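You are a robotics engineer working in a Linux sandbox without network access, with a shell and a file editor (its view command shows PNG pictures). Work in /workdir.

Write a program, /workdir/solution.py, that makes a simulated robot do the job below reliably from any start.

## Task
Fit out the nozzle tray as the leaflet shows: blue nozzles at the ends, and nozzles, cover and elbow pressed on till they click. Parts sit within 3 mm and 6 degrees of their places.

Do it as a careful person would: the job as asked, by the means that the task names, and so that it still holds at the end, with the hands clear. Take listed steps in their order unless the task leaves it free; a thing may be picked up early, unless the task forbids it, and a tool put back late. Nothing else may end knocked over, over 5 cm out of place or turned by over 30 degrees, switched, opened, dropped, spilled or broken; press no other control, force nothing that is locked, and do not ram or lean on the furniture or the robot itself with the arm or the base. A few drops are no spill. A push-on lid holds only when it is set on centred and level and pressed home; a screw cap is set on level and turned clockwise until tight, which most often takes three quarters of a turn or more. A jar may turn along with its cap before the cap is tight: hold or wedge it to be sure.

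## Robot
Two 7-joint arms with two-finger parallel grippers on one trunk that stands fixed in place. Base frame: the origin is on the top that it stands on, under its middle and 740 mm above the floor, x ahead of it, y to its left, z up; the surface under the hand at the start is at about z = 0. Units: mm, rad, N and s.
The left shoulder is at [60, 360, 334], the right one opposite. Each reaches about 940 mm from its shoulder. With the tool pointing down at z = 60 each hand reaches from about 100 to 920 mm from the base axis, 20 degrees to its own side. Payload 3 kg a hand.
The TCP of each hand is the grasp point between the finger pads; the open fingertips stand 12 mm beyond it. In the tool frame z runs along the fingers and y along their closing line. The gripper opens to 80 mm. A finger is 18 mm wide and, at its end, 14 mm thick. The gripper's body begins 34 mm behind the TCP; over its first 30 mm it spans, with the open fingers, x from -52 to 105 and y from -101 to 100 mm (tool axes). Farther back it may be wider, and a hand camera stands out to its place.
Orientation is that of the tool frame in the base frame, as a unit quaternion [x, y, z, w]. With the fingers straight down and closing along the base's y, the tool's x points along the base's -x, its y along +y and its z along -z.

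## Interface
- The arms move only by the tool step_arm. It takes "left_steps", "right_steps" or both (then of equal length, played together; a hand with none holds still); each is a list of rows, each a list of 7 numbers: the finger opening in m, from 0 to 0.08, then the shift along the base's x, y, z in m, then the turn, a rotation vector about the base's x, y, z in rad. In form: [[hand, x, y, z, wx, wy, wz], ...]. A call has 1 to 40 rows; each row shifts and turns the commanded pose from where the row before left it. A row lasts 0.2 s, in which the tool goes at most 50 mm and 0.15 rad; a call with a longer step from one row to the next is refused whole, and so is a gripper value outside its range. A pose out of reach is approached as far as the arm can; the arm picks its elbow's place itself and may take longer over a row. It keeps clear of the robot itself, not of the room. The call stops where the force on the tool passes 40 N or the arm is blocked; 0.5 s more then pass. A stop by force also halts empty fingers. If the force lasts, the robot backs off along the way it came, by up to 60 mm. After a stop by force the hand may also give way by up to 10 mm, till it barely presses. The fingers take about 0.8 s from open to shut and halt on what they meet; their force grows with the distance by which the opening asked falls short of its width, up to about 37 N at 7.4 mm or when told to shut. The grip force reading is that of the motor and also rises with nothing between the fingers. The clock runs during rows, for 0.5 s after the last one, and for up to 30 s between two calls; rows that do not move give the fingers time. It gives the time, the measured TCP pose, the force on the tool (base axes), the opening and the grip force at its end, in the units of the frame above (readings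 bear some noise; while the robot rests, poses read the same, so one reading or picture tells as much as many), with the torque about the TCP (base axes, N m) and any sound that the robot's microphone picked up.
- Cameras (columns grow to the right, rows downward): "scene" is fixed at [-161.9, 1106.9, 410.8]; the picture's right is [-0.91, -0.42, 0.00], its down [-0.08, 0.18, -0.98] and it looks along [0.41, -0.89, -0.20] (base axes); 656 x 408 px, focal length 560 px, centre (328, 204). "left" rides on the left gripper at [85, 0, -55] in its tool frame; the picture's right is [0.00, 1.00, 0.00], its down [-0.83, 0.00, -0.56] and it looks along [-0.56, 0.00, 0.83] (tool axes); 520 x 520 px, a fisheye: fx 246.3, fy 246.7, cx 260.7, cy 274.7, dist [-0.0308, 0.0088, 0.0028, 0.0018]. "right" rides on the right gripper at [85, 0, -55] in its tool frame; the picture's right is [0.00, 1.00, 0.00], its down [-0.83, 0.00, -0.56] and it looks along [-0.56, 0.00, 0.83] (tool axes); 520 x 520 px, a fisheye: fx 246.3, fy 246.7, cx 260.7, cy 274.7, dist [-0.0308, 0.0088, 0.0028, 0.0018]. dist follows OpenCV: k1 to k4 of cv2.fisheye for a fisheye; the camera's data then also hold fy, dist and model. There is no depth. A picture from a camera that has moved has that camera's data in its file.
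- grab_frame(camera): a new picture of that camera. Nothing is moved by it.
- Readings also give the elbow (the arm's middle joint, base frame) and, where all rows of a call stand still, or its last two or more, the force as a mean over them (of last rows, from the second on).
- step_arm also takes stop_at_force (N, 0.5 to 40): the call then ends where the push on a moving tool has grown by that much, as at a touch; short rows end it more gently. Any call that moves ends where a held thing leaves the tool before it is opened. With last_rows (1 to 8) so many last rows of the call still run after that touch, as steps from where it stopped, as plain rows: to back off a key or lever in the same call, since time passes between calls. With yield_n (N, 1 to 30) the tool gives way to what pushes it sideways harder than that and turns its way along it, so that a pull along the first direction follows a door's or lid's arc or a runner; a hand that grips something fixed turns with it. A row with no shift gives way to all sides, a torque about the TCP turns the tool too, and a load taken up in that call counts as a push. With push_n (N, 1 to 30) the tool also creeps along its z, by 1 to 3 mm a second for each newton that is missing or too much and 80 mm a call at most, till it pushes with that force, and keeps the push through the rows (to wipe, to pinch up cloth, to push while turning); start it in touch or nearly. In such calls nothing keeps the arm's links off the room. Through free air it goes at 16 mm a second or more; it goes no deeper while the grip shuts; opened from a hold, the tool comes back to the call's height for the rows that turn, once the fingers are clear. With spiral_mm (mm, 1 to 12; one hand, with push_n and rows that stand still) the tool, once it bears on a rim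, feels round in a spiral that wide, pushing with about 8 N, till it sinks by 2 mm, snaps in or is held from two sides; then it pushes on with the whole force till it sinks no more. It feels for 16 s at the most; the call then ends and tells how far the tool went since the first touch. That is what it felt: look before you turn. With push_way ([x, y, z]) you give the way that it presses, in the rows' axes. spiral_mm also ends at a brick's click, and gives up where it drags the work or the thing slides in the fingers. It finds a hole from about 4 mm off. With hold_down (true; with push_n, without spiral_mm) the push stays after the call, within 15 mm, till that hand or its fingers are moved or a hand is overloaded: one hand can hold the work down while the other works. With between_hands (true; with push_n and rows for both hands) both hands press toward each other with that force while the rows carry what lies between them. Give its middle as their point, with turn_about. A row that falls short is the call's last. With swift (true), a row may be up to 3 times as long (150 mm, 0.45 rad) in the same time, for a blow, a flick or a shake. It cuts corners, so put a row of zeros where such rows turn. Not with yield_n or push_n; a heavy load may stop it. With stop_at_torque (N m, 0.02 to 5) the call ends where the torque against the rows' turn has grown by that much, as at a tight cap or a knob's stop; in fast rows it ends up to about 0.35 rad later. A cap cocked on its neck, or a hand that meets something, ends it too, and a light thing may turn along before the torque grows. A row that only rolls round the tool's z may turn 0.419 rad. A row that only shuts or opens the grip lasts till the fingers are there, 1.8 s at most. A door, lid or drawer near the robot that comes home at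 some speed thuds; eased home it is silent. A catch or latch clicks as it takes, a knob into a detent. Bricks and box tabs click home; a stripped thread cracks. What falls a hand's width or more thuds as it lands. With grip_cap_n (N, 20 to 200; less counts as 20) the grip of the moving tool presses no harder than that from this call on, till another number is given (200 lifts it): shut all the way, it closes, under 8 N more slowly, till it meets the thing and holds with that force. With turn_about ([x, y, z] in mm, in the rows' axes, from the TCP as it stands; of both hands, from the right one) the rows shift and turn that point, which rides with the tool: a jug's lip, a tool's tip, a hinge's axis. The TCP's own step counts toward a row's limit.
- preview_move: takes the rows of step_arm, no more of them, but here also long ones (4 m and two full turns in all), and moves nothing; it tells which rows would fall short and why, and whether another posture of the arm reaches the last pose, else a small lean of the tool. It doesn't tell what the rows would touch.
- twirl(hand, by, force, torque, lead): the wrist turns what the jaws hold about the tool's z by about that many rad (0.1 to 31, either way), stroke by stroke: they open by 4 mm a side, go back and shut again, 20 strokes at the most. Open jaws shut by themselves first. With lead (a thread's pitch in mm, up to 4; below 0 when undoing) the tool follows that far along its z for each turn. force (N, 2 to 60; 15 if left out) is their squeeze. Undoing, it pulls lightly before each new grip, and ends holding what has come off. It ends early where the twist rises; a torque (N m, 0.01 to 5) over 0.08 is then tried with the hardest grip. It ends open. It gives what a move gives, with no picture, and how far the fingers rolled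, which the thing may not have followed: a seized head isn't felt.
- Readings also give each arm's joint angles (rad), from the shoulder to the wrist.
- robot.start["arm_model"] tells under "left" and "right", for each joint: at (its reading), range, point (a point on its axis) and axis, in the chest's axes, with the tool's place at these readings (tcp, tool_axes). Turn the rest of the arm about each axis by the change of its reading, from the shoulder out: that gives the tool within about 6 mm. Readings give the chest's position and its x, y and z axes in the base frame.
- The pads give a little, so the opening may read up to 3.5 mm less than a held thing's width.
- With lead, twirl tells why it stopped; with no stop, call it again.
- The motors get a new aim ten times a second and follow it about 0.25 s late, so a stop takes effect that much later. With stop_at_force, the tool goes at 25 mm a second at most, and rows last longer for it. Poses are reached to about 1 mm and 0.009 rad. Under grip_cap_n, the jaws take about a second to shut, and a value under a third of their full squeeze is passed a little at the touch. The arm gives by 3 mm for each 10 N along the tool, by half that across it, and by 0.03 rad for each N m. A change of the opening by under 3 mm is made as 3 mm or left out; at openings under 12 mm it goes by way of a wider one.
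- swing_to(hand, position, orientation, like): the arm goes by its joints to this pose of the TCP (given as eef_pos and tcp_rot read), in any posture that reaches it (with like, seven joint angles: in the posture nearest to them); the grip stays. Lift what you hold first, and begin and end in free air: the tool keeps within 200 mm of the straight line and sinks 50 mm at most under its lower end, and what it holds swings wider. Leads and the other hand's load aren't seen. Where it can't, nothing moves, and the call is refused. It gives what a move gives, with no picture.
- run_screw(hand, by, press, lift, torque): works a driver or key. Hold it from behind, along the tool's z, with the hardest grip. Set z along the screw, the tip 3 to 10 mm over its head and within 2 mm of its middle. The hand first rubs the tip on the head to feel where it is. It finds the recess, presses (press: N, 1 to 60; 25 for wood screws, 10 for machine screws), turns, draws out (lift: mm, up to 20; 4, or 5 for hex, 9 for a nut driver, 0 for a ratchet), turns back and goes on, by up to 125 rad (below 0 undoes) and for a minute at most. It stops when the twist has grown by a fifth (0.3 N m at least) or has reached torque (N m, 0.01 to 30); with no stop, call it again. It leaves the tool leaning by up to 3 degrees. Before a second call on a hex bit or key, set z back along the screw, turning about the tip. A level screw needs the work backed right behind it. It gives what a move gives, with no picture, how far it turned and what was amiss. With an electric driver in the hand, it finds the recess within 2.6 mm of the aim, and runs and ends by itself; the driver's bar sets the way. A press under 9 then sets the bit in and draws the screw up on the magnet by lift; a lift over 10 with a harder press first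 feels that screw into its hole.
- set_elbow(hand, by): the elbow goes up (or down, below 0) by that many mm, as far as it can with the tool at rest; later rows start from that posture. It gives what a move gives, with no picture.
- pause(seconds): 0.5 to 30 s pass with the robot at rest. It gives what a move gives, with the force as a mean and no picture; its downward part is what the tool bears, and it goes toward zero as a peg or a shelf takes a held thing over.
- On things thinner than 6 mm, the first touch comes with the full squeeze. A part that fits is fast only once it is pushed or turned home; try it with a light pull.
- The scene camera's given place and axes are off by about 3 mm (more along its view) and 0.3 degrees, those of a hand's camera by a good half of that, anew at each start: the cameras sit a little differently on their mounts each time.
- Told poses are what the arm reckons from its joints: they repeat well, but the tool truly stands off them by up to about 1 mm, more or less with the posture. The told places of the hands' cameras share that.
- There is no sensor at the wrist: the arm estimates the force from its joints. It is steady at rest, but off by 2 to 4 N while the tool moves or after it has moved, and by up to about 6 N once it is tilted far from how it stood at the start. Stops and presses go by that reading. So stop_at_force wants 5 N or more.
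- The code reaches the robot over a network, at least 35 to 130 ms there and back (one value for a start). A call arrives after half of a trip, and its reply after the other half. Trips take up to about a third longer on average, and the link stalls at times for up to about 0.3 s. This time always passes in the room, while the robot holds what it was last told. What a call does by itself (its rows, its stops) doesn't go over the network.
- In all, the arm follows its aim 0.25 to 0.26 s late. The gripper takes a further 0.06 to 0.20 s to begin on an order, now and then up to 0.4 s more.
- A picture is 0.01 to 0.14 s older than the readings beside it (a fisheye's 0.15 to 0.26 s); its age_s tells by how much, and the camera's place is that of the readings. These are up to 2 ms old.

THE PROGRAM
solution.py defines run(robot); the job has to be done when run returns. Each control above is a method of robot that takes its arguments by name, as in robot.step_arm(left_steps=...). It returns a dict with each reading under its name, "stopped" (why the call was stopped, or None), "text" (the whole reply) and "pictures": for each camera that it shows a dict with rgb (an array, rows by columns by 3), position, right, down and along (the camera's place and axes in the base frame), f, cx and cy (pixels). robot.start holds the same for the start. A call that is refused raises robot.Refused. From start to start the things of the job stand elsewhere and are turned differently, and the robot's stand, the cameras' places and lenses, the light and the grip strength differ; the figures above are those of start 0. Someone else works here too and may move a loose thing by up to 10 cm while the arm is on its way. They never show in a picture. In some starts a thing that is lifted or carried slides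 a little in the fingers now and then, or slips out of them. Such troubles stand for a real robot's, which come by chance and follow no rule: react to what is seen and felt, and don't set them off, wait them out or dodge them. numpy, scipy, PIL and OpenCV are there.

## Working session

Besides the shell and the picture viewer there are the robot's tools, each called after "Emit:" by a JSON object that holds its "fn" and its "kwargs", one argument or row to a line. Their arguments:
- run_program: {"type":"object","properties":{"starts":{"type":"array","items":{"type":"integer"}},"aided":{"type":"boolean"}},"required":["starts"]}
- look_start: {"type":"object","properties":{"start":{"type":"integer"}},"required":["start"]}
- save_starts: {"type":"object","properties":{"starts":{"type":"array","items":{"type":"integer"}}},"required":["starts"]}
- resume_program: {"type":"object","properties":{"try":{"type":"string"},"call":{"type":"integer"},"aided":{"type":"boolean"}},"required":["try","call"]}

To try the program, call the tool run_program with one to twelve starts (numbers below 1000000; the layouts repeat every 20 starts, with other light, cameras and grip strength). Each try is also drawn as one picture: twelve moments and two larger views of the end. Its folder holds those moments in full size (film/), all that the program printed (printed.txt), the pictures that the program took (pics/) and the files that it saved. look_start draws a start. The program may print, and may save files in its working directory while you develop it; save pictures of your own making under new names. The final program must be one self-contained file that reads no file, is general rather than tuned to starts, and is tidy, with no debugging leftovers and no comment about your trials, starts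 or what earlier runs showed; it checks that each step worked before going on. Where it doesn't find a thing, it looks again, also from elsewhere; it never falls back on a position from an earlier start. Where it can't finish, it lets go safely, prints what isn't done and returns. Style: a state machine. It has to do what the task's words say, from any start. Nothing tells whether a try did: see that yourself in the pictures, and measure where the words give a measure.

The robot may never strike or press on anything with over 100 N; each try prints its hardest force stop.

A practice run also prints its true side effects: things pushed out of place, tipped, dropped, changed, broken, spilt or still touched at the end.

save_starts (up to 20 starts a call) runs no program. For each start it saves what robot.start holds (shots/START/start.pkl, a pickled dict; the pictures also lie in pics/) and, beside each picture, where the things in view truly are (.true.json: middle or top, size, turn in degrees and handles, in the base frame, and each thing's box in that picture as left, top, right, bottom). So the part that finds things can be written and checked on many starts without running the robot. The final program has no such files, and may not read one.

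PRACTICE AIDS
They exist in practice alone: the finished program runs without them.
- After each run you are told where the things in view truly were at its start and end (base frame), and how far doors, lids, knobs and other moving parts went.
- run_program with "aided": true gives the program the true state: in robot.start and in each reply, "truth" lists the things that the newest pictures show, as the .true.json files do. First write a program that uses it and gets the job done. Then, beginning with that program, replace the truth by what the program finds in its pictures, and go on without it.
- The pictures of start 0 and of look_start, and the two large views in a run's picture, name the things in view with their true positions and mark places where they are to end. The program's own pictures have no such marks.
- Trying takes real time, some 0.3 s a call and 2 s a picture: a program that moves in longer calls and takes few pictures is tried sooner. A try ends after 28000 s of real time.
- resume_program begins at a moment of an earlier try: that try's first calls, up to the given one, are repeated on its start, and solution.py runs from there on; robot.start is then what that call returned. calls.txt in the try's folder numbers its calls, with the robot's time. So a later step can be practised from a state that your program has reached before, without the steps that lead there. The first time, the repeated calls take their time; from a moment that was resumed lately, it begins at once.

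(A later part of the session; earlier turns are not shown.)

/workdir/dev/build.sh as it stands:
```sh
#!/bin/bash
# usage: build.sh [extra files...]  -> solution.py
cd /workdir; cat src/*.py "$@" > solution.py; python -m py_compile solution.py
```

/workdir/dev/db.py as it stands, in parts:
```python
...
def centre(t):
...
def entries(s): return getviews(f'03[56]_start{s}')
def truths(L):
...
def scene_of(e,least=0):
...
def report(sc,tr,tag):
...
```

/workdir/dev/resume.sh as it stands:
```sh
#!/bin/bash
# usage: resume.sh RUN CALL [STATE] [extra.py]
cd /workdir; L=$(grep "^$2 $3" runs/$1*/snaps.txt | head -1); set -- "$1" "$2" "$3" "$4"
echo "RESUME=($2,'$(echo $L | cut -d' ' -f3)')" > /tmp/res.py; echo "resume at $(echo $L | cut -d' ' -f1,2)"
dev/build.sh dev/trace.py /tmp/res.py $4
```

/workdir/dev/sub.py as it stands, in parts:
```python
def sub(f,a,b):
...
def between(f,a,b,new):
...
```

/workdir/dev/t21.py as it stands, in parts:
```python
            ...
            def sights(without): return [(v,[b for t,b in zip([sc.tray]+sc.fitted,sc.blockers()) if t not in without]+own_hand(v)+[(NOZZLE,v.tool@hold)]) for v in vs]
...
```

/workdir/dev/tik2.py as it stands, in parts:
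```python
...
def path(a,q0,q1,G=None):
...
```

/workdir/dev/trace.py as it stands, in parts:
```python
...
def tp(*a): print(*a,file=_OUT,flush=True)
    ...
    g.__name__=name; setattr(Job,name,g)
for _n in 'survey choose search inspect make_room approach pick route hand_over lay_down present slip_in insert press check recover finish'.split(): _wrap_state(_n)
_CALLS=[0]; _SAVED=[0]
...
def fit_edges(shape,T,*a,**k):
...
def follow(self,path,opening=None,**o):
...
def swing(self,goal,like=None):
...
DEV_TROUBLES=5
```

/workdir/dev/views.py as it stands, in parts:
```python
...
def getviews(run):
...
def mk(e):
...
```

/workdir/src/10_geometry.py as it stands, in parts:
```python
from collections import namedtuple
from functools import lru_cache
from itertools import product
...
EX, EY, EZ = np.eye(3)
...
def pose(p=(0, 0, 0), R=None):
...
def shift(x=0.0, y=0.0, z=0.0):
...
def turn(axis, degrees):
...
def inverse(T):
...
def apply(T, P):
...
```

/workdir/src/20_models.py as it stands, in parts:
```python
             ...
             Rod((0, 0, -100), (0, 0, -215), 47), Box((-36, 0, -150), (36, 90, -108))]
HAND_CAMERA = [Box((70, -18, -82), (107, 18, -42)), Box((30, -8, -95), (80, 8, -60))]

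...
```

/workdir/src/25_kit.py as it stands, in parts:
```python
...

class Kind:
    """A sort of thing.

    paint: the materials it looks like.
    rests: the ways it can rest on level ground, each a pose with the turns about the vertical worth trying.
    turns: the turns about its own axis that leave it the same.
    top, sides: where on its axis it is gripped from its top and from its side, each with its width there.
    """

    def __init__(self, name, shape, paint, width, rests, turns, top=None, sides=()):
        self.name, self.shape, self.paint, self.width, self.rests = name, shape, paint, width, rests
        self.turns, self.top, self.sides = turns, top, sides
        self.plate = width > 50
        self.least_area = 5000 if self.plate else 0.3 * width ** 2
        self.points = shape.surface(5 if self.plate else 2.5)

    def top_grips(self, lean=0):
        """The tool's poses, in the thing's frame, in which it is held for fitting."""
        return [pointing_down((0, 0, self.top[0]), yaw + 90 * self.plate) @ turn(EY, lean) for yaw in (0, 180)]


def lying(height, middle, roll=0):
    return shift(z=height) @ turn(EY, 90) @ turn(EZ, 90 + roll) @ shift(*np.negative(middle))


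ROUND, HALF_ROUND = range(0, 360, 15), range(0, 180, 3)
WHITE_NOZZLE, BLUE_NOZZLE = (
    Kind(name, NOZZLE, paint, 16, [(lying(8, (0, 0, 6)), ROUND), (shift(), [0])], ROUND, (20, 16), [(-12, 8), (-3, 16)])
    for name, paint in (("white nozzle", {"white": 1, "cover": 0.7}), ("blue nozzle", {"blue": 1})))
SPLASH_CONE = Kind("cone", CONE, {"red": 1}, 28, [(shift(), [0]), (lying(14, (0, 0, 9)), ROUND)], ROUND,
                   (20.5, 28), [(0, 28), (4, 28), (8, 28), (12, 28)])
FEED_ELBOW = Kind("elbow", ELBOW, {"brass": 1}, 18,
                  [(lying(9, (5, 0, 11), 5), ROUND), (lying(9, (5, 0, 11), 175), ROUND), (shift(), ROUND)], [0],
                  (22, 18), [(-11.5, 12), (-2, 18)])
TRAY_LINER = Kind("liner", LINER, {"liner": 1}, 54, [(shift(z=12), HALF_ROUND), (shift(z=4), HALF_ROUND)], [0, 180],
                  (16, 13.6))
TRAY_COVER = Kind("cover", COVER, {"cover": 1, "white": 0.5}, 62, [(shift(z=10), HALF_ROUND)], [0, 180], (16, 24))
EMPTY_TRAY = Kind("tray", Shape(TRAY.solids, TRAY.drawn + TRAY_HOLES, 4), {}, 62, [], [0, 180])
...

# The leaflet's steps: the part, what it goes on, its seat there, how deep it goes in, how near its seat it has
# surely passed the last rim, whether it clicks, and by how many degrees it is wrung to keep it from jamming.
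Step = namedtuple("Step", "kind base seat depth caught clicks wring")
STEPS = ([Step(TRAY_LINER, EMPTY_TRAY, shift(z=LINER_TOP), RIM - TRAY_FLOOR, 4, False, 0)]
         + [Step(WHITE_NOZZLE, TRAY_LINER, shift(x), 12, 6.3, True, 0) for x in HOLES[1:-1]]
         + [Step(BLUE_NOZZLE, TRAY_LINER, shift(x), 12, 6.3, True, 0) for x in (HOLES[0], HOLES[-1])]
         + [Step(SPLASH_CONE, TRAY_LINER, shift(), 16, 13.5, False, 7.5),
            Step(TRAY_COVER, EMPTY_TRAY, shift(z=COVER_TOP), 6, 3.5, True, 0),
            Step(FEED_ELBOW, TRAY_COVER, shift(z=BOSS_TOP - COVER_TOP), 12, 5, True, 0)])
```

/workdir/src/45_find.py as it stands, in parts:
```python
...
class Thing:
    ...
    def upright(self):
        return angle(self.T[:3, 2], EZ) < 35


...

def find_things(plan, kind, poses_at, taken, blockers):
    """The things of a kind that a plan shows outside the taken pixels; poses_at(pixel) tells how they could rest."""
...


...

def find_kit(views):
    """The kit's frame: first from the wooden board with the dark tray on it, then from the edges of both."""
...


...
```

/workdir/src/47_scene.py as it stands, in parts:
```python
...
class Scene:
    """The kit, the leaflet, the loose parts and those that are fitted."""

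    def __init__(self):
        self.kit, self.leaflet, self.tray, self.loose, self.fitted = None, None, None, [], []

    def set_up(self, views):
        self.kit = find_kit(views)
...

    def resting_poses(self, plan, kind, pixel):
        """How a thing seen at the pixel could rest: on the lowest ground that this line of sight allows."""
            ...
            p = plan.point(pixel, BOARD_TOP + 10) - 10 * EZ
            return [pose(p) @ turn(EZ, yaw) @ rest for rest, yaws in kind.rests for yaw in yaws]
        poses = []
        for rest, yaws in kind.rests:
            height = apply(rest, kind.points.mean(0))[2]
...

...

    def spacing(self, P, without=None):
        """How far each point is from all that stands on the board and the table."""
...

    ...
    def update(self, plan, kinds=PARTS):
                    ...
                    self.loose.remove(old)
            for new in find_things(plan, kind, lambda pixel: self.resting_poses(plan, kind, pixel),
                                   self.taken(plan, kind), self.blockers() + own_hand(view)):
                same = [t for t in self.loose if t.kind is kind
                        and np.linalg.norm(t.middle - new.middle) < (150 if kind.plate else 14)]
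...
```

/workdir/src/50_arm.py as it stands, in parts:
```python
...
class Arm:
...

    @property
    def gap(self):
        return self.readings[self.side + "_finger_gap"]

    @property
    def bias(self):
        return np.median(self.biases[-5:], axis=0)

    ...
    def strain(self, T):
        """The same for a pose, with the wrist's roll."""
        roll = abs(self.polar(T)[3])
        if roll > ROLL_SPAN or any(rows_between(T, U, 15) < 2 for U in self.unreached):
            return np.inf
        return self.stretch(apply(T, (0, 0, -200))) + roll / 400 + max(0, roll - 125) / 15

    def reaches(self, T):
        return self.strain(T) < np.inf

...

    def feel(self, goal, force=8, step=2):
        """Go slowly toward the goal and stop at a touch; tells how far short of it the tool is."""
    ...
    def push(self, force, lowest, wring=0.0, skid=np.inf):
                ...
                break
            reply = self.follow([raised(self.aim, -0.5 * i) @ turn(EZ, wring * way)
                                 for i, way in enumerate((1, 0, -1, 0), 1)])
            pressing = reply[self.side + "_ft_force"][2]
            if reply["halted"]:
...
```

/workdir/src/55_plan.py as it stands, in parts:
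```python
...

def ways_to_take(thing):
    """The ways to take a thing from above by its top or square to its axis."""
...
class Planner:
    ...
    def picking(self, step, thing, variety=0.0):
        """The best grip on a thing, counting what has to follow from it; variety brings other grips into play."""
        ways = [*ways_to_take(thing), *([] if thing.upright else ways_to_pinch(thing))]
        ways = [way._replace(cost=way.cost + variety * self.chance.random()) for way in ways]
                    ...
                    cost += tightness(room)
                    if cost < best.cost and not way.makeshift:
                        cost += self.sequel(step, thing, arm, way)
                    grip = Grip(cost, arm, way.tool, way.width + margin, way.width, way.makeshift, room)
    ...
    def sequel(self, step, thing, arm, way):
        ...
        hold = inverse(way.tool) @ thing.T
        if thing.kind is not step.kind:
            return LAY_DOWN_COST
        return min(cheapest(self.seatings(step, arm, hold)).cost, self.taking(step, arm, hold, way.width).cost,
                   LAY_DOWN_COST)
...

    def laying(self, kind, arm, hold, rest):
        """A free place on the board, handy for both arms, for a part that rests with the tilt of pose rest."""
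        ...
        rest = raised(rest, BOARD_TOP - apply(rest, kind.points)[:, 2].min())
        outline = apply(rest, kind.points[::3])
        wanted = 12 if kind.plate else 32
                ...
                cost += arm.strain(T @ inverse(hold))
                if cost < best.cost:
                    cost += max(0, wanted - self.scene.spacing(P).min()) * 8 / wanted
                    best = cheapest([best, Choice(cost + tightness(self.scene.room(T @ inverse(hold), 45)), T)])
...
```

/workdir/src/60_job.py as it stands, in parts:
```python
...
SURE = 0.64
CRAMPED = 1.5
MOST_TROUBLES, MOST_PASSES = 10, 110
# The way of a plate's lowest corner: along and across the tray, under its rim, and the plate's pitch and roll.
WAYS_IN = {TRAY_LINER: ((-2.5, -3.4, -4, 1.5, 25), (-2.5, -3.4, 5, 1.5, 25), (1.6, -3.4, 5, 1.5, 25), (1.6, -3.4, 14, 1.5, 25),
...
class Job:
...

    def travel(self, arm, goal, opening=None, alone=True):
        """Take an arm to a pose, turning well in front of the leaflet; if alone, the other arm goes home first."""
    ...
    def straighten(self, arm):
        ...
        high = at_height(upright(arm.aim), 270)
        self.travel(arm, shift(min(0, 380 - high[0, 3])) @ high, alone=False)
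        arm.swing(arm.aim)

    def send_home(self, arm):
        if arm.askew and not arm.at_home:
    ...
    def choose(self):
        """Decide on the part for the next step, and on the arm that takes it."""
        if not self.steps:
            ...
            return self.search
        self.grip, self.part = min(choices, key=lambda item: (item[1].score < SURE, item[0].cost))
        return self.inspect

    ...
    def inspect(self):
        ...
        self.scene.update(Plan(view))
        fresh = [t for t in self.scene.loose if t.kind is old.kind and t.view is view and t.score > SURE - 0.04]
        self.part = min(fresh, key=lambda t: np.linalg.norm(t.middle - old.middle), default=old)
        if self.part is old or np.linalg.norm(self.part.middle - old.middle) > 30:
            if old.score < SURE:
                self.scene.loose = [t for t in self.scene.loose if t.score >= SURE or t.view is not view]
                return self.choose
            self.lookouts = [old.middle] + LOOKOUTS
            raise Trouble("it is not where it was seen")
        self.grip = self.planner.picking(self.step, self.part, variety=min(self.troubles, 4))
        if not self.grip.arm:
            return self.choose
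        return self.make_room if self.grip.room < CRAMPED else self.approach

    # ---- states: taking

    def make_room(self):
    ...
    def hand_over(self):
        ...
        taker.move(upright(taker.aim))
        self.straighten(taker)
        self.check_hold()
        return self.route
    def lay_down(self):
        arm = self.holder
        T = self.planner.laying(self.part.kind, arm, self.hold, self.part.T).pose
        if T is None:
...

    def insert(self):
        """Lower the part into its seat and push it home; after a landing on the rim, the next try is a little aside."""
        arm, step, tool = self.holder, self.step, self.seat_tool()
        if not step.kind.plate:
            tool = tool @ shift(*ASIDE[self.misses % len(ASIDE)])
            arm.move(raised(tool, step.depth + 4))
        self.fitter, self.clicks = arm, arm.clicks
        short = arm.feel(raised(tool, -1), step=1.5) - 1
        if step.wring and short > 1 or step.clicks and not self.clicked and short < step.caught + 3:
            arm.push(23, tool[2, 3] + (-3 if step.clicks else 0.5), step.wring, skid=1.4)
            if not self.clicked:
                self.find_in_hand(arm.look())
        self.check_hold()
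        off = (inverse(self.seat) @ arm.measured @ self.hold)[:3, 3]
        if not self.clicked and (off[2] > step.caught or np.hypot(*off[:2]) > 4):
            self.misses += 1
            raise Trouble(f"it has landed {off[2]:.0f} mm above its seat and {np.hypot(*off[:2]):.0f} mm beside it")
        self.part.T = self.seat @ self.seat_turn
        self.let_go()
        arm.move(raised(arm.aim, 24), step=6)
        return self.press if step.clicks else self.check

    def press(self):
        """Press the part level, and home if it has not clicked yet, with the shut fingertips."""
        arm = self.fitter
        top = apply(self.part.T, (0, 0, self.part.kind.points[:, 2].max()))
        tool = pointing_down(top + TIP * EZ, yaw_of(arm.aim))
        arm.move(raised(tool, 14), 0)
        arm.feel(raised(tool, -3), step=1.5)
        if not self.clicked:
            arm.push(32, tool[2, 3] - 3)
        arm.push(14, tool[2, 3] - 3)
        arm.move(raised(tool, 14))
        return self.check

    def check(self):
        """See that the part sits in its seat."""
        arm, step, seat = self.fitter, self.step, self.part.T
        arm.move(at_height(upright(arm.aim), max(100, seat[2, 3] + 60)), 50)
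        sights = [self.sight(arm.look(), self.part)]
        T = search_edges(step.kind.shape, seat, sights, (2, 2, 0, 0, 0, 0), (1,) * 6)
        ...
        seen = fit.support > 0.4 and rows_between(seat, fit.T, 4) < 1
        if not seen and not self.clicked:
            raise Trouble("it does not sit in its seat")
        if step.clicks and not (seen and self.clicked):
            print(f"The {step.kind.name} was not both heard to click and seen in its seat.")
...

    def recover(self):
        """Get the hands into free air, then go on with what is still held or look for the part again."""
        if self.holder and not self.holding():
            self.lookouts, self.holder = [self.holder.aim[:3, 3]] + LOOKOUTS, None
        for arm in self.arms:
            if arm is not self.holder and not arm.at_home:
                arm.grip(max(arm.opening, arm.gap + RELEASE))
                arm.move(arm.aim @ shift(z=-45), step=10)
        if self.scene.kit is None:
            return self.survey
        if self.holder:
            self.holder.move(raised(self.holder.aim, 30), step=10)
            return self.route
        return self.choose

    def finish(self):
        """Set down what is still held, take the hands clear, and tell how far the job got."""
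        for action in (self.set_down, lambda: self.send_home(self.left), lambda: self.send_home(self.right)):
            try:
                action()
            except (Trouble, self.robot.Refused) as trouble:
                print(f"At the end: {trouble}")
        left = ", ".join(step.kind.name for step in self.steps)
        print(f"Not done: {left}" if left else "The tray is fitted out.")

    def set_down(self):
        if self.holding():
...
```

```bash
cd /workdir; grep -v "view\|joints" runs/040_start21/trace.txt | awk '/== present \[elbow\]/{p=1} p' | cut -c1-170 | sed -n '14,75p'; for r in 20 21 28 33; do grep -A1 "== insert" runs/040_start$r/trace.txt | grep feel | awk -F'[][]' '{split($2,a," "); split($4,b," "); printf "%.1f ", a[3]-b[3]-1}'; echo; done
```

```text
== route [elbow] t=884.4 call=456
== present [elbow] t=884.4 call=456
   fit find_in_hand elbow sup 0.81 at [ 250.6 -144.7   98.7] d [-0.  -0.1 -0. ] ERR [ 0.5  0.3 -0.3] tilt 0.2/1 yaw -90.0/-90.0
   fit find_in_hand elbow sup 0.83 at [ 250.6 -145.4   98.3] d [ 0.  -0.8 -0.5] ERR [ 0.5 -0.4 -0.7] tilt 0.4/1 yaw -90.0/-90.0
   hold [ 0.2 -0.1 22.7] change [-0.1 -0.   0. ] [ 0. -0. -0.]
   fit find_seat cover sup 0.83 at [ 251.4 -110.1   61.1] d [ 0.3 -0.2 -0.9] ERR [ 0.4 -0.1 -1.4] tilt 0.0/0 yaw -90.1/-90.0
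   fit find_in_hand elbow sup 0.80 at [ 251.8 -110.5   96.6] d [ 0.  -0.1 -0. ] ERR [ 0.8  0.6 -0.3] tilt 0.2/1 yaw -90.0/-90.0
   fit find_in_hand elbow sup 0.82 at [ 251.8 -111.    96.3] d [ 0.  -0.6 -0.3] ERR [ 0.8  0.1 -0.7] tilt 0.2/1 yaw -90.1/-90.0
   hold [ 0.1 -0.1 22.7] change [-0.1  0.   0. ] [ 0.  -0.1  0. ]
   fit find_seat cover sup 0.77 at [ 251.2 -110.1   61.3] d [-0.2 -0.9 -0.7] ERR [ 0.2 -0.1 -1.2] tilt 0.0/0 yaw -90.0/-90.0
== insert [elbow] t=887.3 call=460
   feel left {'stop_at_force': 8} at [ 251.3 -110.5  109.1] goal [ 251.2 -110.4   98. ] F [0.3, 0.2, 2.0] gap 16.8  the force on the tool changed by as much as was as 
   !! Trouble it has landed 10 mm above its seat and 0 mm beside it
== recover [elbow] t=891.0 call=462
== route [elbow] t=892.4 call=463
== present [elbow] t=892.4 call=463
   fit find_in_hand elbow sup 0.75 at [ 250.7 -144.8   98.9] d [ 0.   0.1 -0.1] ERR [ 0.6  0.3 -0.1] tilt 0.2/0 yaw -84.6/-85.0
   fit find_in_hand elbow sup 0.81 at [ 250.7 -145.2   98.4] d [0.  0.7 0.3] ERR [ 0.5 -0.2 -0.9] tilt 1.3/0 yaw -85.2/-85.0
   hold [ 0.2 -0.1 22.8] change [0.1 0.  0.1] [-0.1  0.3 -5.4]
   fit find_seat cover sup 0.81 at [ 250.9 -110.2   61.1] d [-0.3 -0.1 -0.9] ERR [-0.1 -0.2 -1.4] tilt 0.0/0 yaw -90.2/-90.0
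   fit find_in_hand elbow sup 0.76 at [ 250.9 -110.5   96.1] d [ 0.   0.1 -0. ] ERR [0.8 0.5 0. ] tilt 0.4/0 yaw -90.5/-91.0
   fit find_in_hand elbow sup 0.79 at [ 250.9 -110.2   96.2] d [0.  0.3 0. ] ERR [ 0.7  0.7 -0.2] tilt 1.4/0 yaw -91.0/-91.0
   hold [ 0.3 -0.1 22.9] change [0.1 0.  0. ] [0.  0.3 0.1]
   fit find_seat cover sup 0.81 at [ 250.9 -110.2   61.2] d [ 0.   0.1 -0.8] ERR [-0.1 -0.2 -1.3] tilt 0.1/0 yaw -90.2/-90.0
== insert [elbow] t=895.4 call=467
   feel left {'stop_at_force': 8} at [ 251.3 -109.2  101.3] goal [ 251.1 -109.    97.9] F [-0.4, 0.4, 1.3] gap 16.5  the force on the tool changed by as much as was as 
   push left  at [ 251.5 -109.7  101.2] goal [ 251.1 -109.    99.3] F [-0.7, 1.0, 6.0] gap 16.5   
   push left  at [ 251.6 -109.7  101.1] goal [ 251.1 -109.    97.3] F [-1.6, 1.0, 11.0] gap 16.5   
   push left  at [ 251.4 -110.   101.1] goal [ 251.1 -109.    95.3] F [-0.8, 1.5, 15.1] gap 16.5   
   push left  at [ 251.3 -110.3  100.8] goal [ 251.1 -109.    93.3] F [-1.6, 3.6, 19.4] gap 16.5   
   push left  at [ 251.  -109.7   99.6] goal [ 251.1 -109.    91.3] F [-2.6, 5.2, 21.6] gap 16.8 snap  
   push left  at [ 251.  -109.7   99.6] goal [ 251.1 -109.    96.6] F [-2.1, 0.5, 9.2] gap 16.8   
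   grip left  at [ 250.9 -109.6   99.6] goal [ 251.1 -109.    96.6] F [-0.2, -0.4, 1.7] gap 21.9   
== press [elbow] t=910.8 call=477
   feel left {'stop_at_force': 8} at [ 250.7 -110.   113.3] goal [ 250.9 -110.1  109.2] F [-0.2, 0.2, 2.9] gap 0.0  the force on the tool changed by as much as was as 
   push left  at [ 250.8 -110.   113.2] goal [ 250.9 -110.1  111.3] F [-0.6, 2.0, 7.5] gap 0.0   
   push left  at [ 250.8 -110.1  113.2] goal [ 250.9 -110.1  109.3] F [-1.5, 3.8, 12.4] gap 0.0   
   push left  at [ 250.8 -110.2  113.2] goal [ 250.9 -110.1  107.3] F [-2.4, 5.8, 17.6] gap 0.0   
   push left  at [ 250.8 -110.2  113.2] goal [ 250.9 -110.1  111.4] F [-0.7, 2.1, 7.9] gap 0.0   
== check [elbow] t=920.3 call=484
   fit check elbow sup 0.85 at [ 250.6 -110.7   76.3] d [-0.3  0.4  0.1] ERR [-0.3 -0.8 -0.9] tilt 0.6/0 yaw -89.7/-89.0
== choose [] t=921.3 call=486
== finish [] t=921.3 call=486
END 926.5 []
0.0 0.7 
0.5 1.7 
0.8 
-0.1 0.9 
```

```bash
cd /workdir; cat > /tmp/x1.py <<'EOF'
def _snap(*a): pass
def experiment(j):
    arm=j.holder; tool=j.seat_tool()
    for dx,dy in ((0,0),(0,-1),(1.5,0.8),(-1.5,0.8),(0,2.5),(0,-1.7),(2.3,0.8),(0,0.8)):
        t=shift(dx,dy)@tool
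        arm.move(raised(t,16))
        short=arm.feel(raised(t,5),step=1.5)+5
        tp('OFFSET',dx,dy,'short',round(short,1))
        if short>8:
            arm.push(14,t[2,3]+6.5,7.5)
            tp('AFTER',(arm.measured-t)[:3,3].round(1))
        arm.move(raised(t,16),step=3)
    j.find_in_hand(arm.look())
EOF
dev/resume.sh 040_start21 453 insert /tmp/x1.py
```

```text
resume at 453 insert
```

Emit:
{"fn": "resume_program", "kwargs": {
  "try": "040_start21",
  "call": 453,
  "aided": true
}}

```text
start 21: the program ran to its end; ended at 940 s after 45 calls; force stops 0; side effects: wt elbow is still touched; picture: runs/043_start21/film.png
truly, at the start (base frame, mm): tray liner middle [440.0, 80.0, 30.0], turned -90.0 degrees; splash cone middle [509.0, -21.0, 14.0], turned 89.0 degrees; white drip nozzle middle [355.0, 237.0, 20.0], turned -169.0 degrees; white drip nozzle middle [311.0, 107.0, 20.0], turned 161.0 degrees; blue drip nozzle middle [378.0, 186.0, 20.0], turned 62.0 degrees; white drip nozzle middle [340.0, 68.0, 28.0], turned -90.0 degrees; white drip nozzle middle [388.0, -19.0, 20.0], turned 44.0 degrees; blue drip nozzle middle [366.0, 34.0, 20.0], turned -17.0 degrees; tray cover middle [440.0, -300.0, 25.0], turned -90.0 degrees; feed elbow middle [372.0, -398.0, 20.0], turned 97.0 degrees; tray leaflet middle [620.0, -110.0, 133.0], turned -90.0 degrees; tray kit board middle [335.0, -110.0, 16.0], turned -90.0 degrees; nozzle tray middle [250.0, -110.0, 35.0], turned -90.0 degrees
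truly, at the end (base frame, mm): tray cover middle [251.0, -110.0, 65.0], turned -90.0 degrees; feed elbow middle [252.0, -119.0, 99.0], turned -83.0 degrees; nozzle tray middle [251.0, -110.0, 35.0], turned -90.0 degrees; tray kit board middle [335.0, -110.0, 16.0], turned -90.0 degrees; tray leaflet middle [620.0, -110.0, 133.0], turned -90.0 degrees
```

```bash
cd /workdir; R=$(ls -d runs/* | tail -1); echo $R; grep -v "view\|joints" $R/trace.txt | cut -c1-130 | tail -70
```

```text
runs/043_start21
   feel left {'stop_at_force': 8} at [ 251.6 -110.2  104.4] goal [ 251.1 -110.3  104.3] F [-1.3, 0.0, 0.6] gap 16.8   
OFFSET 0 0 short 5.0
   feel left {'stop_at_force': 8} at [ 251.5 -111.3  110.2] goal [ 251.1 -111.3  104.3] F [0.9, 0.0, 1.8] gap 16.8  the force on t
OFFSET 0 -1 short 10.9
   push left  at [ 251.1 -111.   108.4] goal [ 251.1 -111.3  108.2] F [-0.1, -0.4, 0.4] gap 16.8   
   push left  at [ 251.2 -111.2  106.1] goal [ 251.1 -111.3  106.2] F [-0.9, 0.4, -0.8] gap 16.8   
   push left  at [ 251.6 -111.1  104.7] goal [ 251.1 -111.3  104.2] F [-0.5, 1.8, 0.7] gap 16.8   
   push left  at [ 251.6 -111.1  104.6] goal [ 251.1 -111.3  104.2] F [-0.2, 1.5, 0.8] gap 16.8   
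AFTER [0.5 0.2 5.3]
   feel left {'stop_at_force': 8} at [ 252.  -110.4  109.6] goal [ 252.6 -109.5  104.3] F [-0.8, -0.3, 2.0] gap 16.8  the force on
OFFSET 1.5 0.8 short 10.4
   push left  at [ 251.9 -110.4  109.5] goal [ 252.6 -109.5  107.6] F [-2.8, 1.1, 5.8] gap 16.8   
   push left  at [ 252.1 -109.9  106.1] goal [ 252.6 -109.5  105.6] F [-1.3, -1.2, 0.9] gap 16.8   
   push left  at [ 252.1 -110.2  104.3] goal [ 252.6 -109.5  103.6] F [-1.5, 0.2, 1.8] gap 16.8   
   push left  at [ 252.2 -110.2  104.3] goal [ 252.6 -109.5  103.6] F [-1.2, 0.0, 1.3] gap 16.8   
AFTER [-0.4 -0.7  5. ]
   feel left {'stop_at_force': 8} at [ 249.6 -109.9  103.9] goal [ 249.6 -109.5  104.3] F [1.0, 0.6, 1.6] gap 16.5   
OFFSET -1.5 0.8 short 5.0
   feel left {'stop_at_force': 8} at [ 250.9 -109.   110.1] goal [ 251.1 -107.8  104.3] F [-1.0, -1.8, 4.1] gap 16.5  the force on
OFFSET 0 2.5 short 10.9
   push left  at [ 251.2 -108.2  107.7] goal [ 251.1 -107.9  108.1] F [-0.6, -3.0, 2.3] gap 16.8   
   push left  at [ 251.1 -108.4  106.2] goal [ 251.1 -107.9  106.1] F [0.0, -1.3, 1.3] gap 16.8   
   push left  at [ 251.1 -108.4  103.6] goal [ 251.1 -107.9  104.1] F [0.5, -0.1, 1.3] gap 16.8   
   push left  at [ 250.9 -108.3  103.5] goal [ 251.1 -107.9  104.1] F [0.6, 0.4, 1.0] gap 16.8   
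AFTER [-0.2 -0.5  4.2]
   feel left {'stop_at_force': 8} at [ 251.4 -112.2  111. ] goal [ 251.1 -112.   104.3] F [-0.3, 0.3, 0.5] gap 16.8  the force on 
OFFSET 0 -1.7 short 11.7
   push left  at [ 251.5 -111.8  110.5] goal [ 251.1 -111.9  109. ] F [0.6, 1.8, 4.6] gap 16.8   
   push left  at [ 251.7 -111.6  109.8] goal [ 251.1 -111.9  107. ] F [0.3, 4.2, 7.2] gap 16.8   
   push left  at [ 250.8 -111.9  105.2] goal [ 251.1 -111.9  105. ] F [0.3, -0.6, 1.6] gap 16.8   
   push left  at [ 251.  -111.9  105.3] goal [ 251.1 -111.9  105. ] F [0.2, -1.1, 1.3] gap 16.8   
AFTER [-0.1  0.1  6. ]
   feel left {'stop_at_force': 8} at [ 252.6 -110.3  110.5] goal [ 253.4 -109.5  104.3] F [0.1, -0.1, 2.3] gap 16.8  the force on 
OFFSET 2.3 0.8 short 11.3
   push left  at [ 253.1 -110.2  110.8] goal [ 253.4 -109.6  108.5] F [-2.1, 0.4, 6.1] gap 16.8   
   push left  at [ 252.4 -110.4  110. ] goal [ 253.4 -109.6  106.5] F [-6.1, 0.9, 9.4] gap 16.8   
   push left  at [ 253.2 -109.7  105.1] goal [ 253.4 -109.6  104.5] F [-2.8, -1.5, 2.4] gap 16.8   
   push left  at [ 253.2 -109.7  105.1] goal [ 253.4 -109.6  104.5] F [-2.7, -1.5, 2.6] gap 16.8   
AFTER [-0.2 -0.2  5.8]
   feel left {'stop_at_force': 8} at [ 251.8 -109.5  104.5] goal [ 251.1 -109.5  104.3] F [1.2, 1.1, 2.1] gap 16.8   
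OFFSET 0 0.8 short 5.0
   fit find_in_hand elbow sup 0.74 at [ 251.4 -109.    92.5] d [-0.1  0.   0.1] ERR [ 0.8  0.  -0.5] tilt 0.5/1 yaw -82.3/-83.0
   fit find_in_hand elbow sup 0.78 at [ 251.4 -109.5   91.9] d [-0.2 -0.4 -0.6] ERR [ 0.7 -0.5 -1.4] tilt 1.7/1 yaw -83.1/-83.0
   hold [ 0.3 -0.2 22.6] change [ 0.  -0.1 -0.1] [ 0.4  0.3 -8.1]
```

```bash
cd /workdir; cat dev/sub.py; cat > /tmp/ed.py <<'EOF'
from sub import *
# ---- kinds
between('25_','class Kind:','    def top_grips','''class Kind:
    """A sort of thing.

    paint: the materials it looks like.
    width: how wide it is across its axis or, for a plate, across its length.
    rests: the ways it can rest on level ground, each a pose with the turns about the vertical worth trying.
    turns: the turns about its own axis that leave it the same.
    top, sides: where on its axis it is gripped from its top and from its side, each with its width there.
    """

    def __init__(self, name, shape, paint, width, rests, turns, top=None, sides=()):
        self.name, self.shape, self.paint, self.width, self.rests = name, shape, paint, width, rests
        self.turns, self.top, self.sides = turns, top, sides
        self.plate = width > 50
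        self.least_area = 5000 if self.plate else 0.3 * width ** 2
        self.points = shape.surface(5 if self.plate else 2.5)

    def grounded(self, T, z=0.0):
        """Pose T with its middle over the origin and its lowest point at height z."""
        P = apply(T, self.points)
        return shift(*-P.mean(0)[:2], z - P[:, 2].min()) @ T

    def leanings(self, near):
        """Like rests, the ways in which it may lean on other things after a fall; a plate lies much like pose near."""
        if self.plate:
            yaws = heading(near[:3, 0]) + np.array([-3, 0, 3])
            return [(self.grounded(turn(EY, pitch) @ turn(EX, roll), z), yaws)
                    for pitch, roll, z in product((-9, -4.5, 0, 4.5, 9), (-36, -18, 0, 18, 36), (-10, 0, 12, 26, 44))]
        rolls = range(0, 360, 45) if len(self.turns) == 1 else [0]
        return [(self.grounded(turn(EY, 90 + pitch) @ turn(EZ, roll)), ROUND)
                for pitch, roll in product((-60, -40, -20, 0, 20, 40, 60), rolls)]

''')
between('25_','ROUND, HALF_ROUND =','TRAY_LINER =','''ROUND, HALF_ROUND = range(0, 360, 15), range(0, 180, 3)
WHITE_NOZZLE, BLUE_NOZZLE = (
    Kind(name, NOZZLE, paint, 16, [(lying(8, (0, 0, 6)), ROUND), (shift(), [0]), (shift(z=18) @ turn(EY, 180), [0])],
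         ROUND, (20, 16), [(-12, 8), (-3, 16)])
    for name, paint in (("white nozzle", {"white": 1, "cover": 0.7}), ("blue nozzle", {"blue": 1})))
SPLASH_CONE = Kind("cone", CONE, {"red": 1}, 28,
                   [(shift(), [0]), (lying(14, (0, 0, 9)), ROUND), (shift(z=20.3) @ turn(EY, 156), ROUND)],
                   ROUND, (20.5, 28), [(0, 28), (4, 28), (8, 28), (12, 28)])
FEED_ELBOW = Kind("elbow", ELBOW, {"brass": 1}, 18,
                  [(lying(9, (5, 0, 11), 5), ROUND), (lying(9, (5, 0, 11), 175), ROUND), (shift(), ROUND),
                   (shift(z=24) @ turn(EY, 180), ROUND)], [0], (22, 18), [(-11.5, 12), (-2, 18)])
''')
between('25_',"# The leaflet's steps",'# ----' if 0 else '         + [Step(SPLASH_CONE','''# The leaflet's steps: the part, what it goes on, its seat there, how deep it goes in, how near its seat it has
# surely passed the last rim, and whether it clicks.
Step = namedtuple("Step", "kind base seat depth caught clicks")
STEPS = ([Step(TRAY_LINER, EMPTY_TRAY, shift(z=LINER_TOP), RIM - TRAY_FLOOR, 4, False)]
         + [Step(WHITE_NOZZLE, TRAY_LINER, shift(x), 12, 6.3, True) for x in HOLES[1:-1]]
         + [Step(BLUE_NOZZLE, TRAY_LINER, shift(x), 12, 6.3, True) for x in (HOLES[0], HOLES[-1])]
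''')
sub('25_','16, 13.5, False, 7.5)','16, 2.5, False)')
sub('25_','6, 3.5, True, 0)','6, 3.5, True)')
sub('25_','12, 5, True, 0)])','12, 5, True)])')

# ---- finder
between('45_','def find_things','def find_kit','''def find_things(plan, kind, poses_at, taken, blockers, fallen):
    """The things of a kind that a plan shows outside the taken pixels.

    poses_at(pixel, rests) places rests under a pixel; if something has fallen, things may also lean.
    """
    like, found = plan.likeness(kind) * ~taken, []

    def best_fit(pixel, search, rests, sigma, most, doubt):
        things = [Thing(kind, pose(), plan.view, 0.0)]
        for overlap, T in distinct(plan.match(kind, like, pixel, search, poses_at(pixel, rests)), most):
            fit = fit_edges(kind.shape, T, [(plan.view, blockers)], sigma)
            things.append(Thing(kind, fit.T, plan.view, (overlap + fit.support) / 2 - doubt))
        return max(things, key=lambda thing: thing.score)

    for pixel, search, blob in blobs(like, kind):
        while (like * blob).sum() > kind.least_area:
            sigma, most = ((4, 4, 6, 3, 3, 3), 1) if kind.plate else ((2, 2, 1, 2, 2, 8), 3)
            best = best_fit(pixel, search, kind.rests, sigma, most, 0)
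            if fallen and 0 < best.score < 0.78:
                leaning = best_fit(pixel, search, kind.leanings(best.T), (4, 4, 5, 8, 8, 8), 5, 0.06)
                best = max(best, leaning, key=lambda thing: thing.score)
            if best.score < (0.6 if kind.plate else 0.48):
                break
            found.append(best)
            like = like * ~cv2.dilate(plan.silhouette(kind.shape, best.T).astype(np.uint8), disc(5)).astype(bool)
    return sorted(found, key=lambda thing: -thing.score)


def distinct(matches, most):
    """The best matches that are good enough and differ in how they are turned, and the best with each end up."""
    kept = []
    for overlap, T in matches:
        if overlap > max(0.3, matches[0][0] - 0.15):
            first_such = all(round(T[2, 2]) != round(other[2, 2]) for _, other in kept)
            new = all(np.linalg.norm(rotation_between(T, other)) > 0.3 for _, other in kept)
            if first_such or new and len(kept) < most:
                kept.append((overlap, T))
    return kept


''')
sub('47_','''self.kit, self.leaflet, self.tray, self.loose, self.fitted = None, None, None, [], []
''','''self.kit, self.leaflet, self.tray, self.loose, self.fitted = None, None, None, [], []
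        self.fallen = set()
''')
sub('47_','''    """The kit, the leaflet, the loose parts and those that are fitted."""''','''    """The kit, the leaflet, the loose parts, those that are fitted, and the kinds of which one may have fallen."""''')
sub('47_','def resting_poses(self, plan, kind, pixel):','def resting_poses(self, plan, kind, pixel, rests):')
sub('47_','for rest, yaws in kind.rests for yaw in yaws]','for rest, yaws in rests for yaw in yaws]')
sub('47_','        for rest, yaws in kind.rests:','        for rest, yaws in rests:')
sub('47_','''            for new in find_things(plan, kind, lambda pixel: self.resting_poses(plan, kind, pixel),
                                   self.taken(plan, kind), self.blockers() + own_hand(view)):''','''            for new in find_things(plan, kind, partial(self.resting_poses, plan, kind), self.taken(plan, kind),
                                   self.blockers() + own_hand(view), kind in self.fallen):''')
sub('10_','from functools import lru_cache','from functools import lru_cache, partial')

# ---- arm
sub('50_','''        roll = abs(self.polar(T)[3])
        if roll > ROLL_SPAN or any(rows_between(T, U, 15) < 2 for U in self.unreached):
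            return np.inf
        return self.stretch(apply(T, (0, 0, -200))) + roll / 400 + max(0, roll - 125) / 15
''','''        roll = abs(self.polar(T)[3])
        off_other_arm = np.hypot(*(apply(T, HAND_ENDS) - self.shoulder * (1, -1, 1)).T[:2]).min()
        if roll > ROLL_SPAN or off_other_arm < 118 or any(rows_between(T, U, 15) < 2 for U in self.unreached):
            return np.inf
        wrist = self.stretch(apply(T, (0, 0, -200))) + roll / 400 + max(0, roll - 125) / 15
        return wrist + max(0, 145 - off_other_arm) / 20
''')
sub('50_','"""The same for a pose, with the wrist\'s roll."""','"""The same for a pose, with the wrist\'s roll and the nearness of the other arm\'s foot."""')
sub('20_','''HAND_CAMERA = [''','''HAND_ENDS = [(0, 102, -65), (0, -102, -65), (107, 0, -60)]
HAND_CAMERA = [''')
sub('50_','''    def feel(self, goal''','''    def raise_elbow(self):
        self.readings.update(self.robot.set_elbow(hand=self.side, by=200))

    def wringing(self, rise, degrees):
        """Four poses that rise by that much while the tool turns to and fro."""
        return [raised(self.aim, rise * i / 4) @ turn(EZ, degrees * way) for i, way in enumerate((1, 0, -1, 0), 1)]

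    def feel(self, goal''')
sub('50_','''            reply = self.follow([raised(self.aim, -0.5 * i) @ turn(EZ, wring * way)
                                 for i, way in enumerate((1, 0, -1, 0), 1)])
''','''            reply = self.follow(self.wringing(-2, wring))
''')

# ---- planner
sub('55_','''def ways_to_take(thing):''','''def tipped(hold):
    """The attitude nearest to lying in which a lean of the tool can bring a held part."""
    leant = (pointing_down((0, 0, 0), 0) @ turn(EY, lean) @ hold for lean in range(-48, 21, 4))
    return min(leant, key=lambda T: abs(T[2, 2]))


def ways_to_take(thing):''')
sub('55_','''                    if cost < best.cost and not way.makeshift:
                        cost += self.sequel(step, thing, arm, way)''','''                    if cost < best.cost:
                        cost += self.sequel(step, thing, arm, way)''')
sub('55_','''        if thing.kind is not step.kind:
            return LAY_DOWN_COST
''','''        if thing.upside_down:
            return LAY_DOWN_COST * (not way.makeshift) + 10 * abs(tipped(hold)[2, 2])
        if way.makeshift or thing.kind is not step.kind:
            return LAY_DOWN_COST * (not way.makeshift)
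''')
sub('45_','''        return angle(self.T[:3, 2], EZ) < 35
''','''        return angle(self.T[:3, 2], EZ) < (50 if self.kind.plate else 35)

    @property
    def upside_down(self):
        return angle(self.T[:3, 2], EZ) > 115
''')
between('55_','    def laying(self','        outline =','''    def laying(self, thing, arm, hold):
        """A free place on the board, handy for both arms, for a part: as it rested, but not upside down."""
        kit, kind, choices = self.scene.kit, thing.kind, []
        rest = kind.grounded(tipped(hold) if thing.upside_down else level(thing.T) if kind.plate else thing.T, BOARD_TOP)
''')

# ---- job
sub('60_','T = self.planner.laying(self.part.kind, arm, self.hold, self.part.T).pose','T = self.planner.laying(self.part, arm, self.hold).pose')
sub('60_','''        self.travel(arm, shift(min(0, 380 - high[0, 3])) @ high, alone=False)
        arm.swing(arm.aim)
''','''        self.travel(arm, shift(min(0, 380 - high[0, 3])) @ high, alone=False)
        with suppress(self.robot.Refused):
            arm.swing(arm.aim)
''')
sub('10_','from functools','from contextlib import suppress\nfrom functools')
sub('60_','''        self.straighten(taker)
''','''        taker.raise_elbow()
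''')
between('60_','    def insert(self):','    def press(self):','''    def insert(self):
        """Lower the part toward its seat till it touches; after a miss, the next try is a little aside."""
        arm, step, tool = self.holder, self.step, self.seat_tool()
        if not step.kind.plate:
            tool = tool @ shift(*ASIDE[self.misses % len(ASIDE)])
            arm.move(raised(tool, step.depth + 4))
        self.fitter, self.clicks = arm, arm.clicks
        short = arm.feel(raised(tool, -1), step=1.5) - 1
        self.check_hold()
        if short > step.depth + 3:
            raise Trouble(f"it has met something {short:.0f} mm above its seat")
        return self.wring if short > step.caught * step.clicks + 1 and not step.kind.plate else self.push_home

    def wring(self):
        """Work in a part that is tight, or that sticks on the rim, by turning it to and fro; it may turn in the grip."""
        arm, step, home = self.holder, self.step, self.seat_tool()[2, 3]
        if step.clicks:
            arm.push(14, home + step.caught + 1, WRING, skid=1.4)
        else:
            arm.push(25, home - 0.3, WRING, skid=2)
        self.check_hold()
        self.find_in_hand(arm.look())
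        if len(step.kind.turns) == 1:
            arm.slide(arm.line(pose(arm.aim[:3, 3], self.seat_tool()[:3, :3])))
        if step.clicks and not self.clicked and self.offset[2] < step.depth - 3:
            arm.feel(at_height(arm.aim, self.seat_tool()[2, 3] - 1), step=1.5)
        return self.push_home

    def push_home(self):
        """Push a part that has gone in till it clicks, and let it go."""
        arm, step = self.holder, self.step
        if step.clicks and not self.clicked and self.offset[2] < step.caught + 3:
            arm.push(23, self.seat_tool()[2, 3] - 3, skid=1.4)
            if not self.clicked:
                self.find_in_hand(arm.look())
        self.check_hold()
        high, beside = self.offset[2], np.hypot(*self.offset[:2])
        if not self.clicked and (high > step.caught or beside > 4):
            self.misses += 1
            raise Trouble(f"it has landed {high:.0f} mm above its seat and {beside:.0f} mm beside it")
        self.part.T = self.seat @ self.seat_turn
        self.let_go()
        arm.move(raised(arm.aim, 24), step=6)
        return self.press if step.clicks else self.check

''')
sub('60_','''    def travel(self, arm, goal''','''    @property
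    def offset(self):
        """Where the held part is from its seat."""
        return (inverse(self.seat) @ self.holder.measured @ self.hold)[:3, 3]

    def travel(self, arm, goal''')
sub('60_','CRAMPED = 1.5\n','CRAMPED = 1.5\nWRING = 7.5\n')
between('60_','    def recover(self):','    def finish(self):','''    def recover(self):
        """Get the hands into free air, then go on with what is still held or look for the part again."""
        lost = self.holder is not None and not self.holding()
        if lost:
            self.lookouts, self.holder = [self.holder.aim[:3, 3]] + LOOKOUTS, None
        self.scene.fallen.update([self.part.kind] if self.part else [])
        for arm in self.arms:
            if arm is not self.holder and not arm.at_home:
                arm.grip(max(arm.opening, arm.gap + RELEASE))
                arm.move(arm.aim @ shift(z=-45), step=10)
        if self.scene.kit is None:
            return self.survey
        if self.holder:
            self.draw_up()
            return self.route
        return self.search if lost else self.choose

    def draw_up(self):
        """Lift what is held; out of the tray it is wrung, lest it take the light tray along."""
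        arm = self.holder
        for _ in range(5):
            if not self.part.kind.plate and self.scene.in_tray(arm.aim @ self.hold, 20):
                arm.slide(arm.wringing(3, WRING))
        arm.move(raised(arm.aim, 25), step=10)

''')
sub('60_','''            self.holder.move(raised(self.holder.aim, 30), step=10)
            self.part.T =''','''            self.draw_up()
            self.part.T =''')
sub('47_','''    def spacing(self''','''    def in_tray(self, T, above=0):
        """Whether a pose lies within the tray's walls, or at most so far above them."""
        return bool(np.all(np.abs(apply(inverse(self.kit), T[:3, 3])) < (150, 31, RIM + above)))

    def spacing(self''')
sub('60_','''key=lambda item: (item[1].score < SURE, item[0].cost))''','''key=lambda item: (
            item[1].score < SURE, not self.scene.in_tray(item[1].T), item[0].cost))''')
sub('60_','''"""Decide on the part for the next step, and on the arm that takes it."""''','''"""Decide on the part for the next step, first of all one that has fallen into the tray, and on the arm."""''')
EOF
cd dev; PYTHONPATH=. python /tmp/ed.py; cd ..; sed -i "s/slip_in insert press/slip_in insert wring push_home press/" dev/trace.py; dev/build.sh dev/trace.py; sed -n '/def laying/,/return best/p' src/55_plan.py | head -12; cat dev/db.py | head -40
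```

```text
def sub(f,a,b):
    f='/workdir/src/'+[x for x in __import__('os').listdir('/workdir/src') if x.startswith(f)][0]
    s=open(f).read(); assert s.count(a)==1,(f,s.count(a),a); open(f,'w').write(s.replace(a,b))
def between(f,a,b,new):
    f='/workdir/src/'+[x for x in __import__('os').listdir('/workdir/src') if x.startswith(f)][0]
    s=open(f).read(); i=s.index(a); k=s.index(b,i+1) if b else len(s); open(f,'w').write(s[:i]+new+s[k:])
    def laying(self, thing, arm, hold):
        """A free place on the board, handy for both arms, for a part: as it rested, but not upside down."""
        kit, kind, choices = self.scene.kit, thing.kind, []
        rest = kind.grounded(tipped(hold) if thing.upside_down else level(thing.T) if kind.plate else thing.T, BOARD_TOP)
        outline = apply(rest, kind.points[::3])
        wanted = 12 if kind.plate else 32
        spots = apply(kit, [(x, y, 0) for x in range(-320, 321, 20) for y in range(70, 211, 20)])
        for spot, yaw in product(spots[self.scene.spacing(spots + 20 * EZ) > wanted / 2 + 8], ROUND):
            T = pose(spot) @ turn(EZ, yaw) @ rest
            cost = np.linalg.norm((spot - MIDDLE)[:2]) / 100 + min(30, sum(a.stretch(spot) for a in self.arms))
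            if angle(T[:3, 2], EZ) > 45:
                cost += max(0, abs(heading(T[:3, 2])) - 30) / 10
from views import *
import time
NM={'tray liner':'liner','tray cover':'cover','splash cone':'cone','feed elbow':'elbow','blue drip nozzle':'blue nozzle','white drip nozzle':'white nozzle'}
class FA(Arm):
    def __init__(s,side):
        s.side=side; s.sign=1 if side=='left' else -1; s.shoulder=np.array([60.,s.sign*360,334]); s.unreached=[]
def centre(t):
    P=t.kind.points; return apply(t.T,(P.min(0)+P.max(0))/2)
def entries(s): return getviews(f'03[56]_start{s}')
def truths(L):
    seen=[]
    for e in L:
        for t in e['truth'] or []:
            if not any(t['name']==s['name'] and np.linalg.norm(np.subtract(t['centre'],s['centre']))<8 for s in seen): seen.append(t)
    return seen
def scene_of(e,least=0):
    sc=Scene(); sc.kit,sc.leaflet=e['kit'],e['leaflet']; sc.tray=Thing(EMPTY_TRAY,e['tray'])
    sc.loose=[Thing(KINDS[n],T,None,x) for n,T,x in e['loose'] if x>least]; sc.fitted=[Thing(KINDS[n],T) for n,T in e['fitted']]; return sc
def report(sc,tr,tag):
    out=[]; used=set()
    for t in tr:
        if t['name'] in NM:
            c=[x for x in sc.loose if x.kind.name==NM[t['name']] and np.linalg.norm(centre(x)-t['centre'])<15]
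            used|=set(map(id,c))
            if not c: out.append('MISS '+t['name']+str(t['centre'])); continue
            x=c[0]; e=centre(x)-t['centre']; tilt=angle(x.T[:3,2],EZ)
            bad=np.abs(e).max()>3.5 or abs(tilt-t['tilt'])>15
            out.append(f"{'BAD ' if bad else ''}{x.kind.name[:2]} {x.score:.2f}"+(f" {e.round(1)} tilt {tilt:.0f}" if bad else ''))
    for x in sc.loose:
        if id(x) not in used: out.append(f'FALSE {x.kind.name} {centre(x).round()} {x.score:.2f}')
    print(tag,'; '.join(out))
if __name__=='__main__':
    for s in range(40,60):
        L=entries(s); report(scene_of(L[-1]),truths(L),s)
```

```bash
cd /workdir; cat > /tmp/ed.py <<'EOF'
from sub import *
sub('55_','''*([] if thing.upright else ways_to_pinch(thing))]''','''*([] if thing.upright or thing.kind.plate else ways_to_pinch(thing))]''')
sub('55_','''        rest = kind.grounded(tipped(hold) if thing.upside_down else level(thing.T) if kind.plate else thing.T, BOARD_TOP)
''','''        rest = tipped(hold) if thing.upside_down else level(thing.T) if kind.plate else thing.T
        rest = kind.grounded(rest, BOARD_TOP)
''')
between('60_','        fresh = [t for t','        self.grip = self.planner.picking(self.step, self.part, variety','''        fresh = [t for t in self.scene.loose if t.kind is old.kind and t.view is view and t.score > SURE - 0.04
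                 and np.linalg.norm(t.middle - old.middle) < 30]
        self.part = min(fresh, key=lambda t: np.linalg.norm(t.middle - old.middle), default=old)
        if not fresh:
            fit = fit_edges(old.kind.shape, old.T, [self.sight(view)], (2, 2, 3, 3, 3, 5))
            if fit.support > 0.65:
                self.part = Thing(old.kind, fit.T, view, fit.support)
                self.scene.note(self.part)
            elif old.score < SURE:
                self.scene.loose = [t for t in self.scene.loose if t.score >= SURE or t.view is not view]
                return self.choose
            else:
                self.lookouts = [old.middle] + LOOKOUTS
                raise Trouble("it is not where it was seen")
''')
between('47_','                same = [t for t',None,'''                same = self.same_as(new)
                firm = [(t.kind.shape, t.T) for t in self.loose + self.fitted if t.kind.plate and t not in same]
                firm += [(FIXTURES, self.kit)] + ([(LEAFLET, self.leaflet)] if self.leaflet is not None else [])
                free = all(shape.distance(apply(inverse(T), new.middle)) > 1 for shape, T in firm)
                better = all(new.merit > t.merit - (0 if t.view is view else 0.1) for t in same)
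                if free and better and new.shows_from(view.tool):
                    self.note(new)

    def same_as(self, new):
        reach = 150 if new.kind.plate else 14
        return [t for t in self.loose if t.kind is new.kind and np.linalg.norm(t.middle - new.middle) < reach]

    def note(self, new):
        self.loose = [t for t in self.loose if t not in self.same_as(new)] + [new]
''')
sub('60_','''        if not seen and not self.clicked:
''','''        if not seen and not self.clicked:
            self.scene.note(Thing(step.kind, fit.T, sights[0][0]))
''')
sub('60_','arm.push(32, tool','arm.push(34, tool')
EOF
cd dev; PYTHONPATH=. python /tmp/ed.py; cd ..; dev/build.sh dev/trace.py
cat > dev/inject.py <<'EOF'

# dev only: let go of carried things at random, to practise the recovery
_RNG=[None]; _fol2=Arm.follow; _DROPPED={}
P_DROP={'plate':0.35,'small':0.22}; DEV_TROUBLES=7
def follow2(self,path,opening=None,**o):
    j=_JOB[0]
    if _RNG[0] is None: _RNG[0]=np.random.default_rng(int(abs(self.robot.start['left_eef_pos'][0]*10+self.robot.start['right_eef_pos'][1]*1000))+SEED)
    if j and j.holder is self and len(path)>3 and not o and opening is None and sys._getframe(2).f_code.co_name=='go' and sys._getframe(3).f_code.co_name=='travel':
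        k=j.part.kind
        if _RNG[0].random()<P_DROP['plate' if k.plate else 'small'] and _DROPPED.get(len(j.steps),0)<1:
            _DROPPED[len(j.steps)]=1
            n=int(_RNG[0].integers(1,len(path)-1)); _fol2(self,path[:n]+[path[n-1]]); tp('   INJECT drop',k.name,self.aim[:3,3].round())
            _fol2(self,[self.aim],self.gap+12); r=_fol2(self,[raised(self.aim,1)],0); r['halted']='injected drop'; return r
    return _fol2(self,path,opening,**o)
Arm.follow=follow2
SEED=0
EOF
cat > /tmp/t.py <<'EOF'
from db import *
L=getviews('040_start28')
for i in (34,35,36,38,39,40,41,45):
    e=L[i]; sc=scene_of(e,2); sc.fallen={WHITE_NOZZLE}; t=time.time(); sc.update(Plan(mk(e)),[WHITE_NOZZLE]); 
    print(i,[(centre(x).round(1).tolist(),round(angle(x.T[:3,2],EZ)),round(x.score,2)) for x in sc.loose],round(time.time()-t,1))
for s in (41,43,47,49):
    L=entries(s); sc=scene_of(L[-1],2); sc.fallen=set(PARTS); t=time.time()
    for e in L[2:6]: sc.update(Plan(mk(e)))
    report(sc,truths(L),s); print(time.time()-t)
EOF
cd dev; PYTHONPATH=. python /tmp/t.py
```

```text
Traceback (most recent call last):
  File "/tmp/t.py", line 1, in <module>
    from db import *
  File "/workdir/dev/db.py", line 1, in <module>
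    from views import *
  File "/workdir/dev/views.py", line 1, in <module>
    from sheet import *
  File "/workdir/dev/sheet.py", line 2, in <module>
    from lib import *
  File "/workdir/dev/lib.py", line 4, in <module>
    exec(compile(open(_f).read(),_f,'exec'),_ns)
    ~~~~^^^^^^^^^^^^^^^^^^^^^^^^^^^^^^^^^^^^^^^^
  File "/workdir/src/10_geometry.py", line 6, in <module>
    import cv2
ModuleNotFoundError: No module named 'cv2'
```

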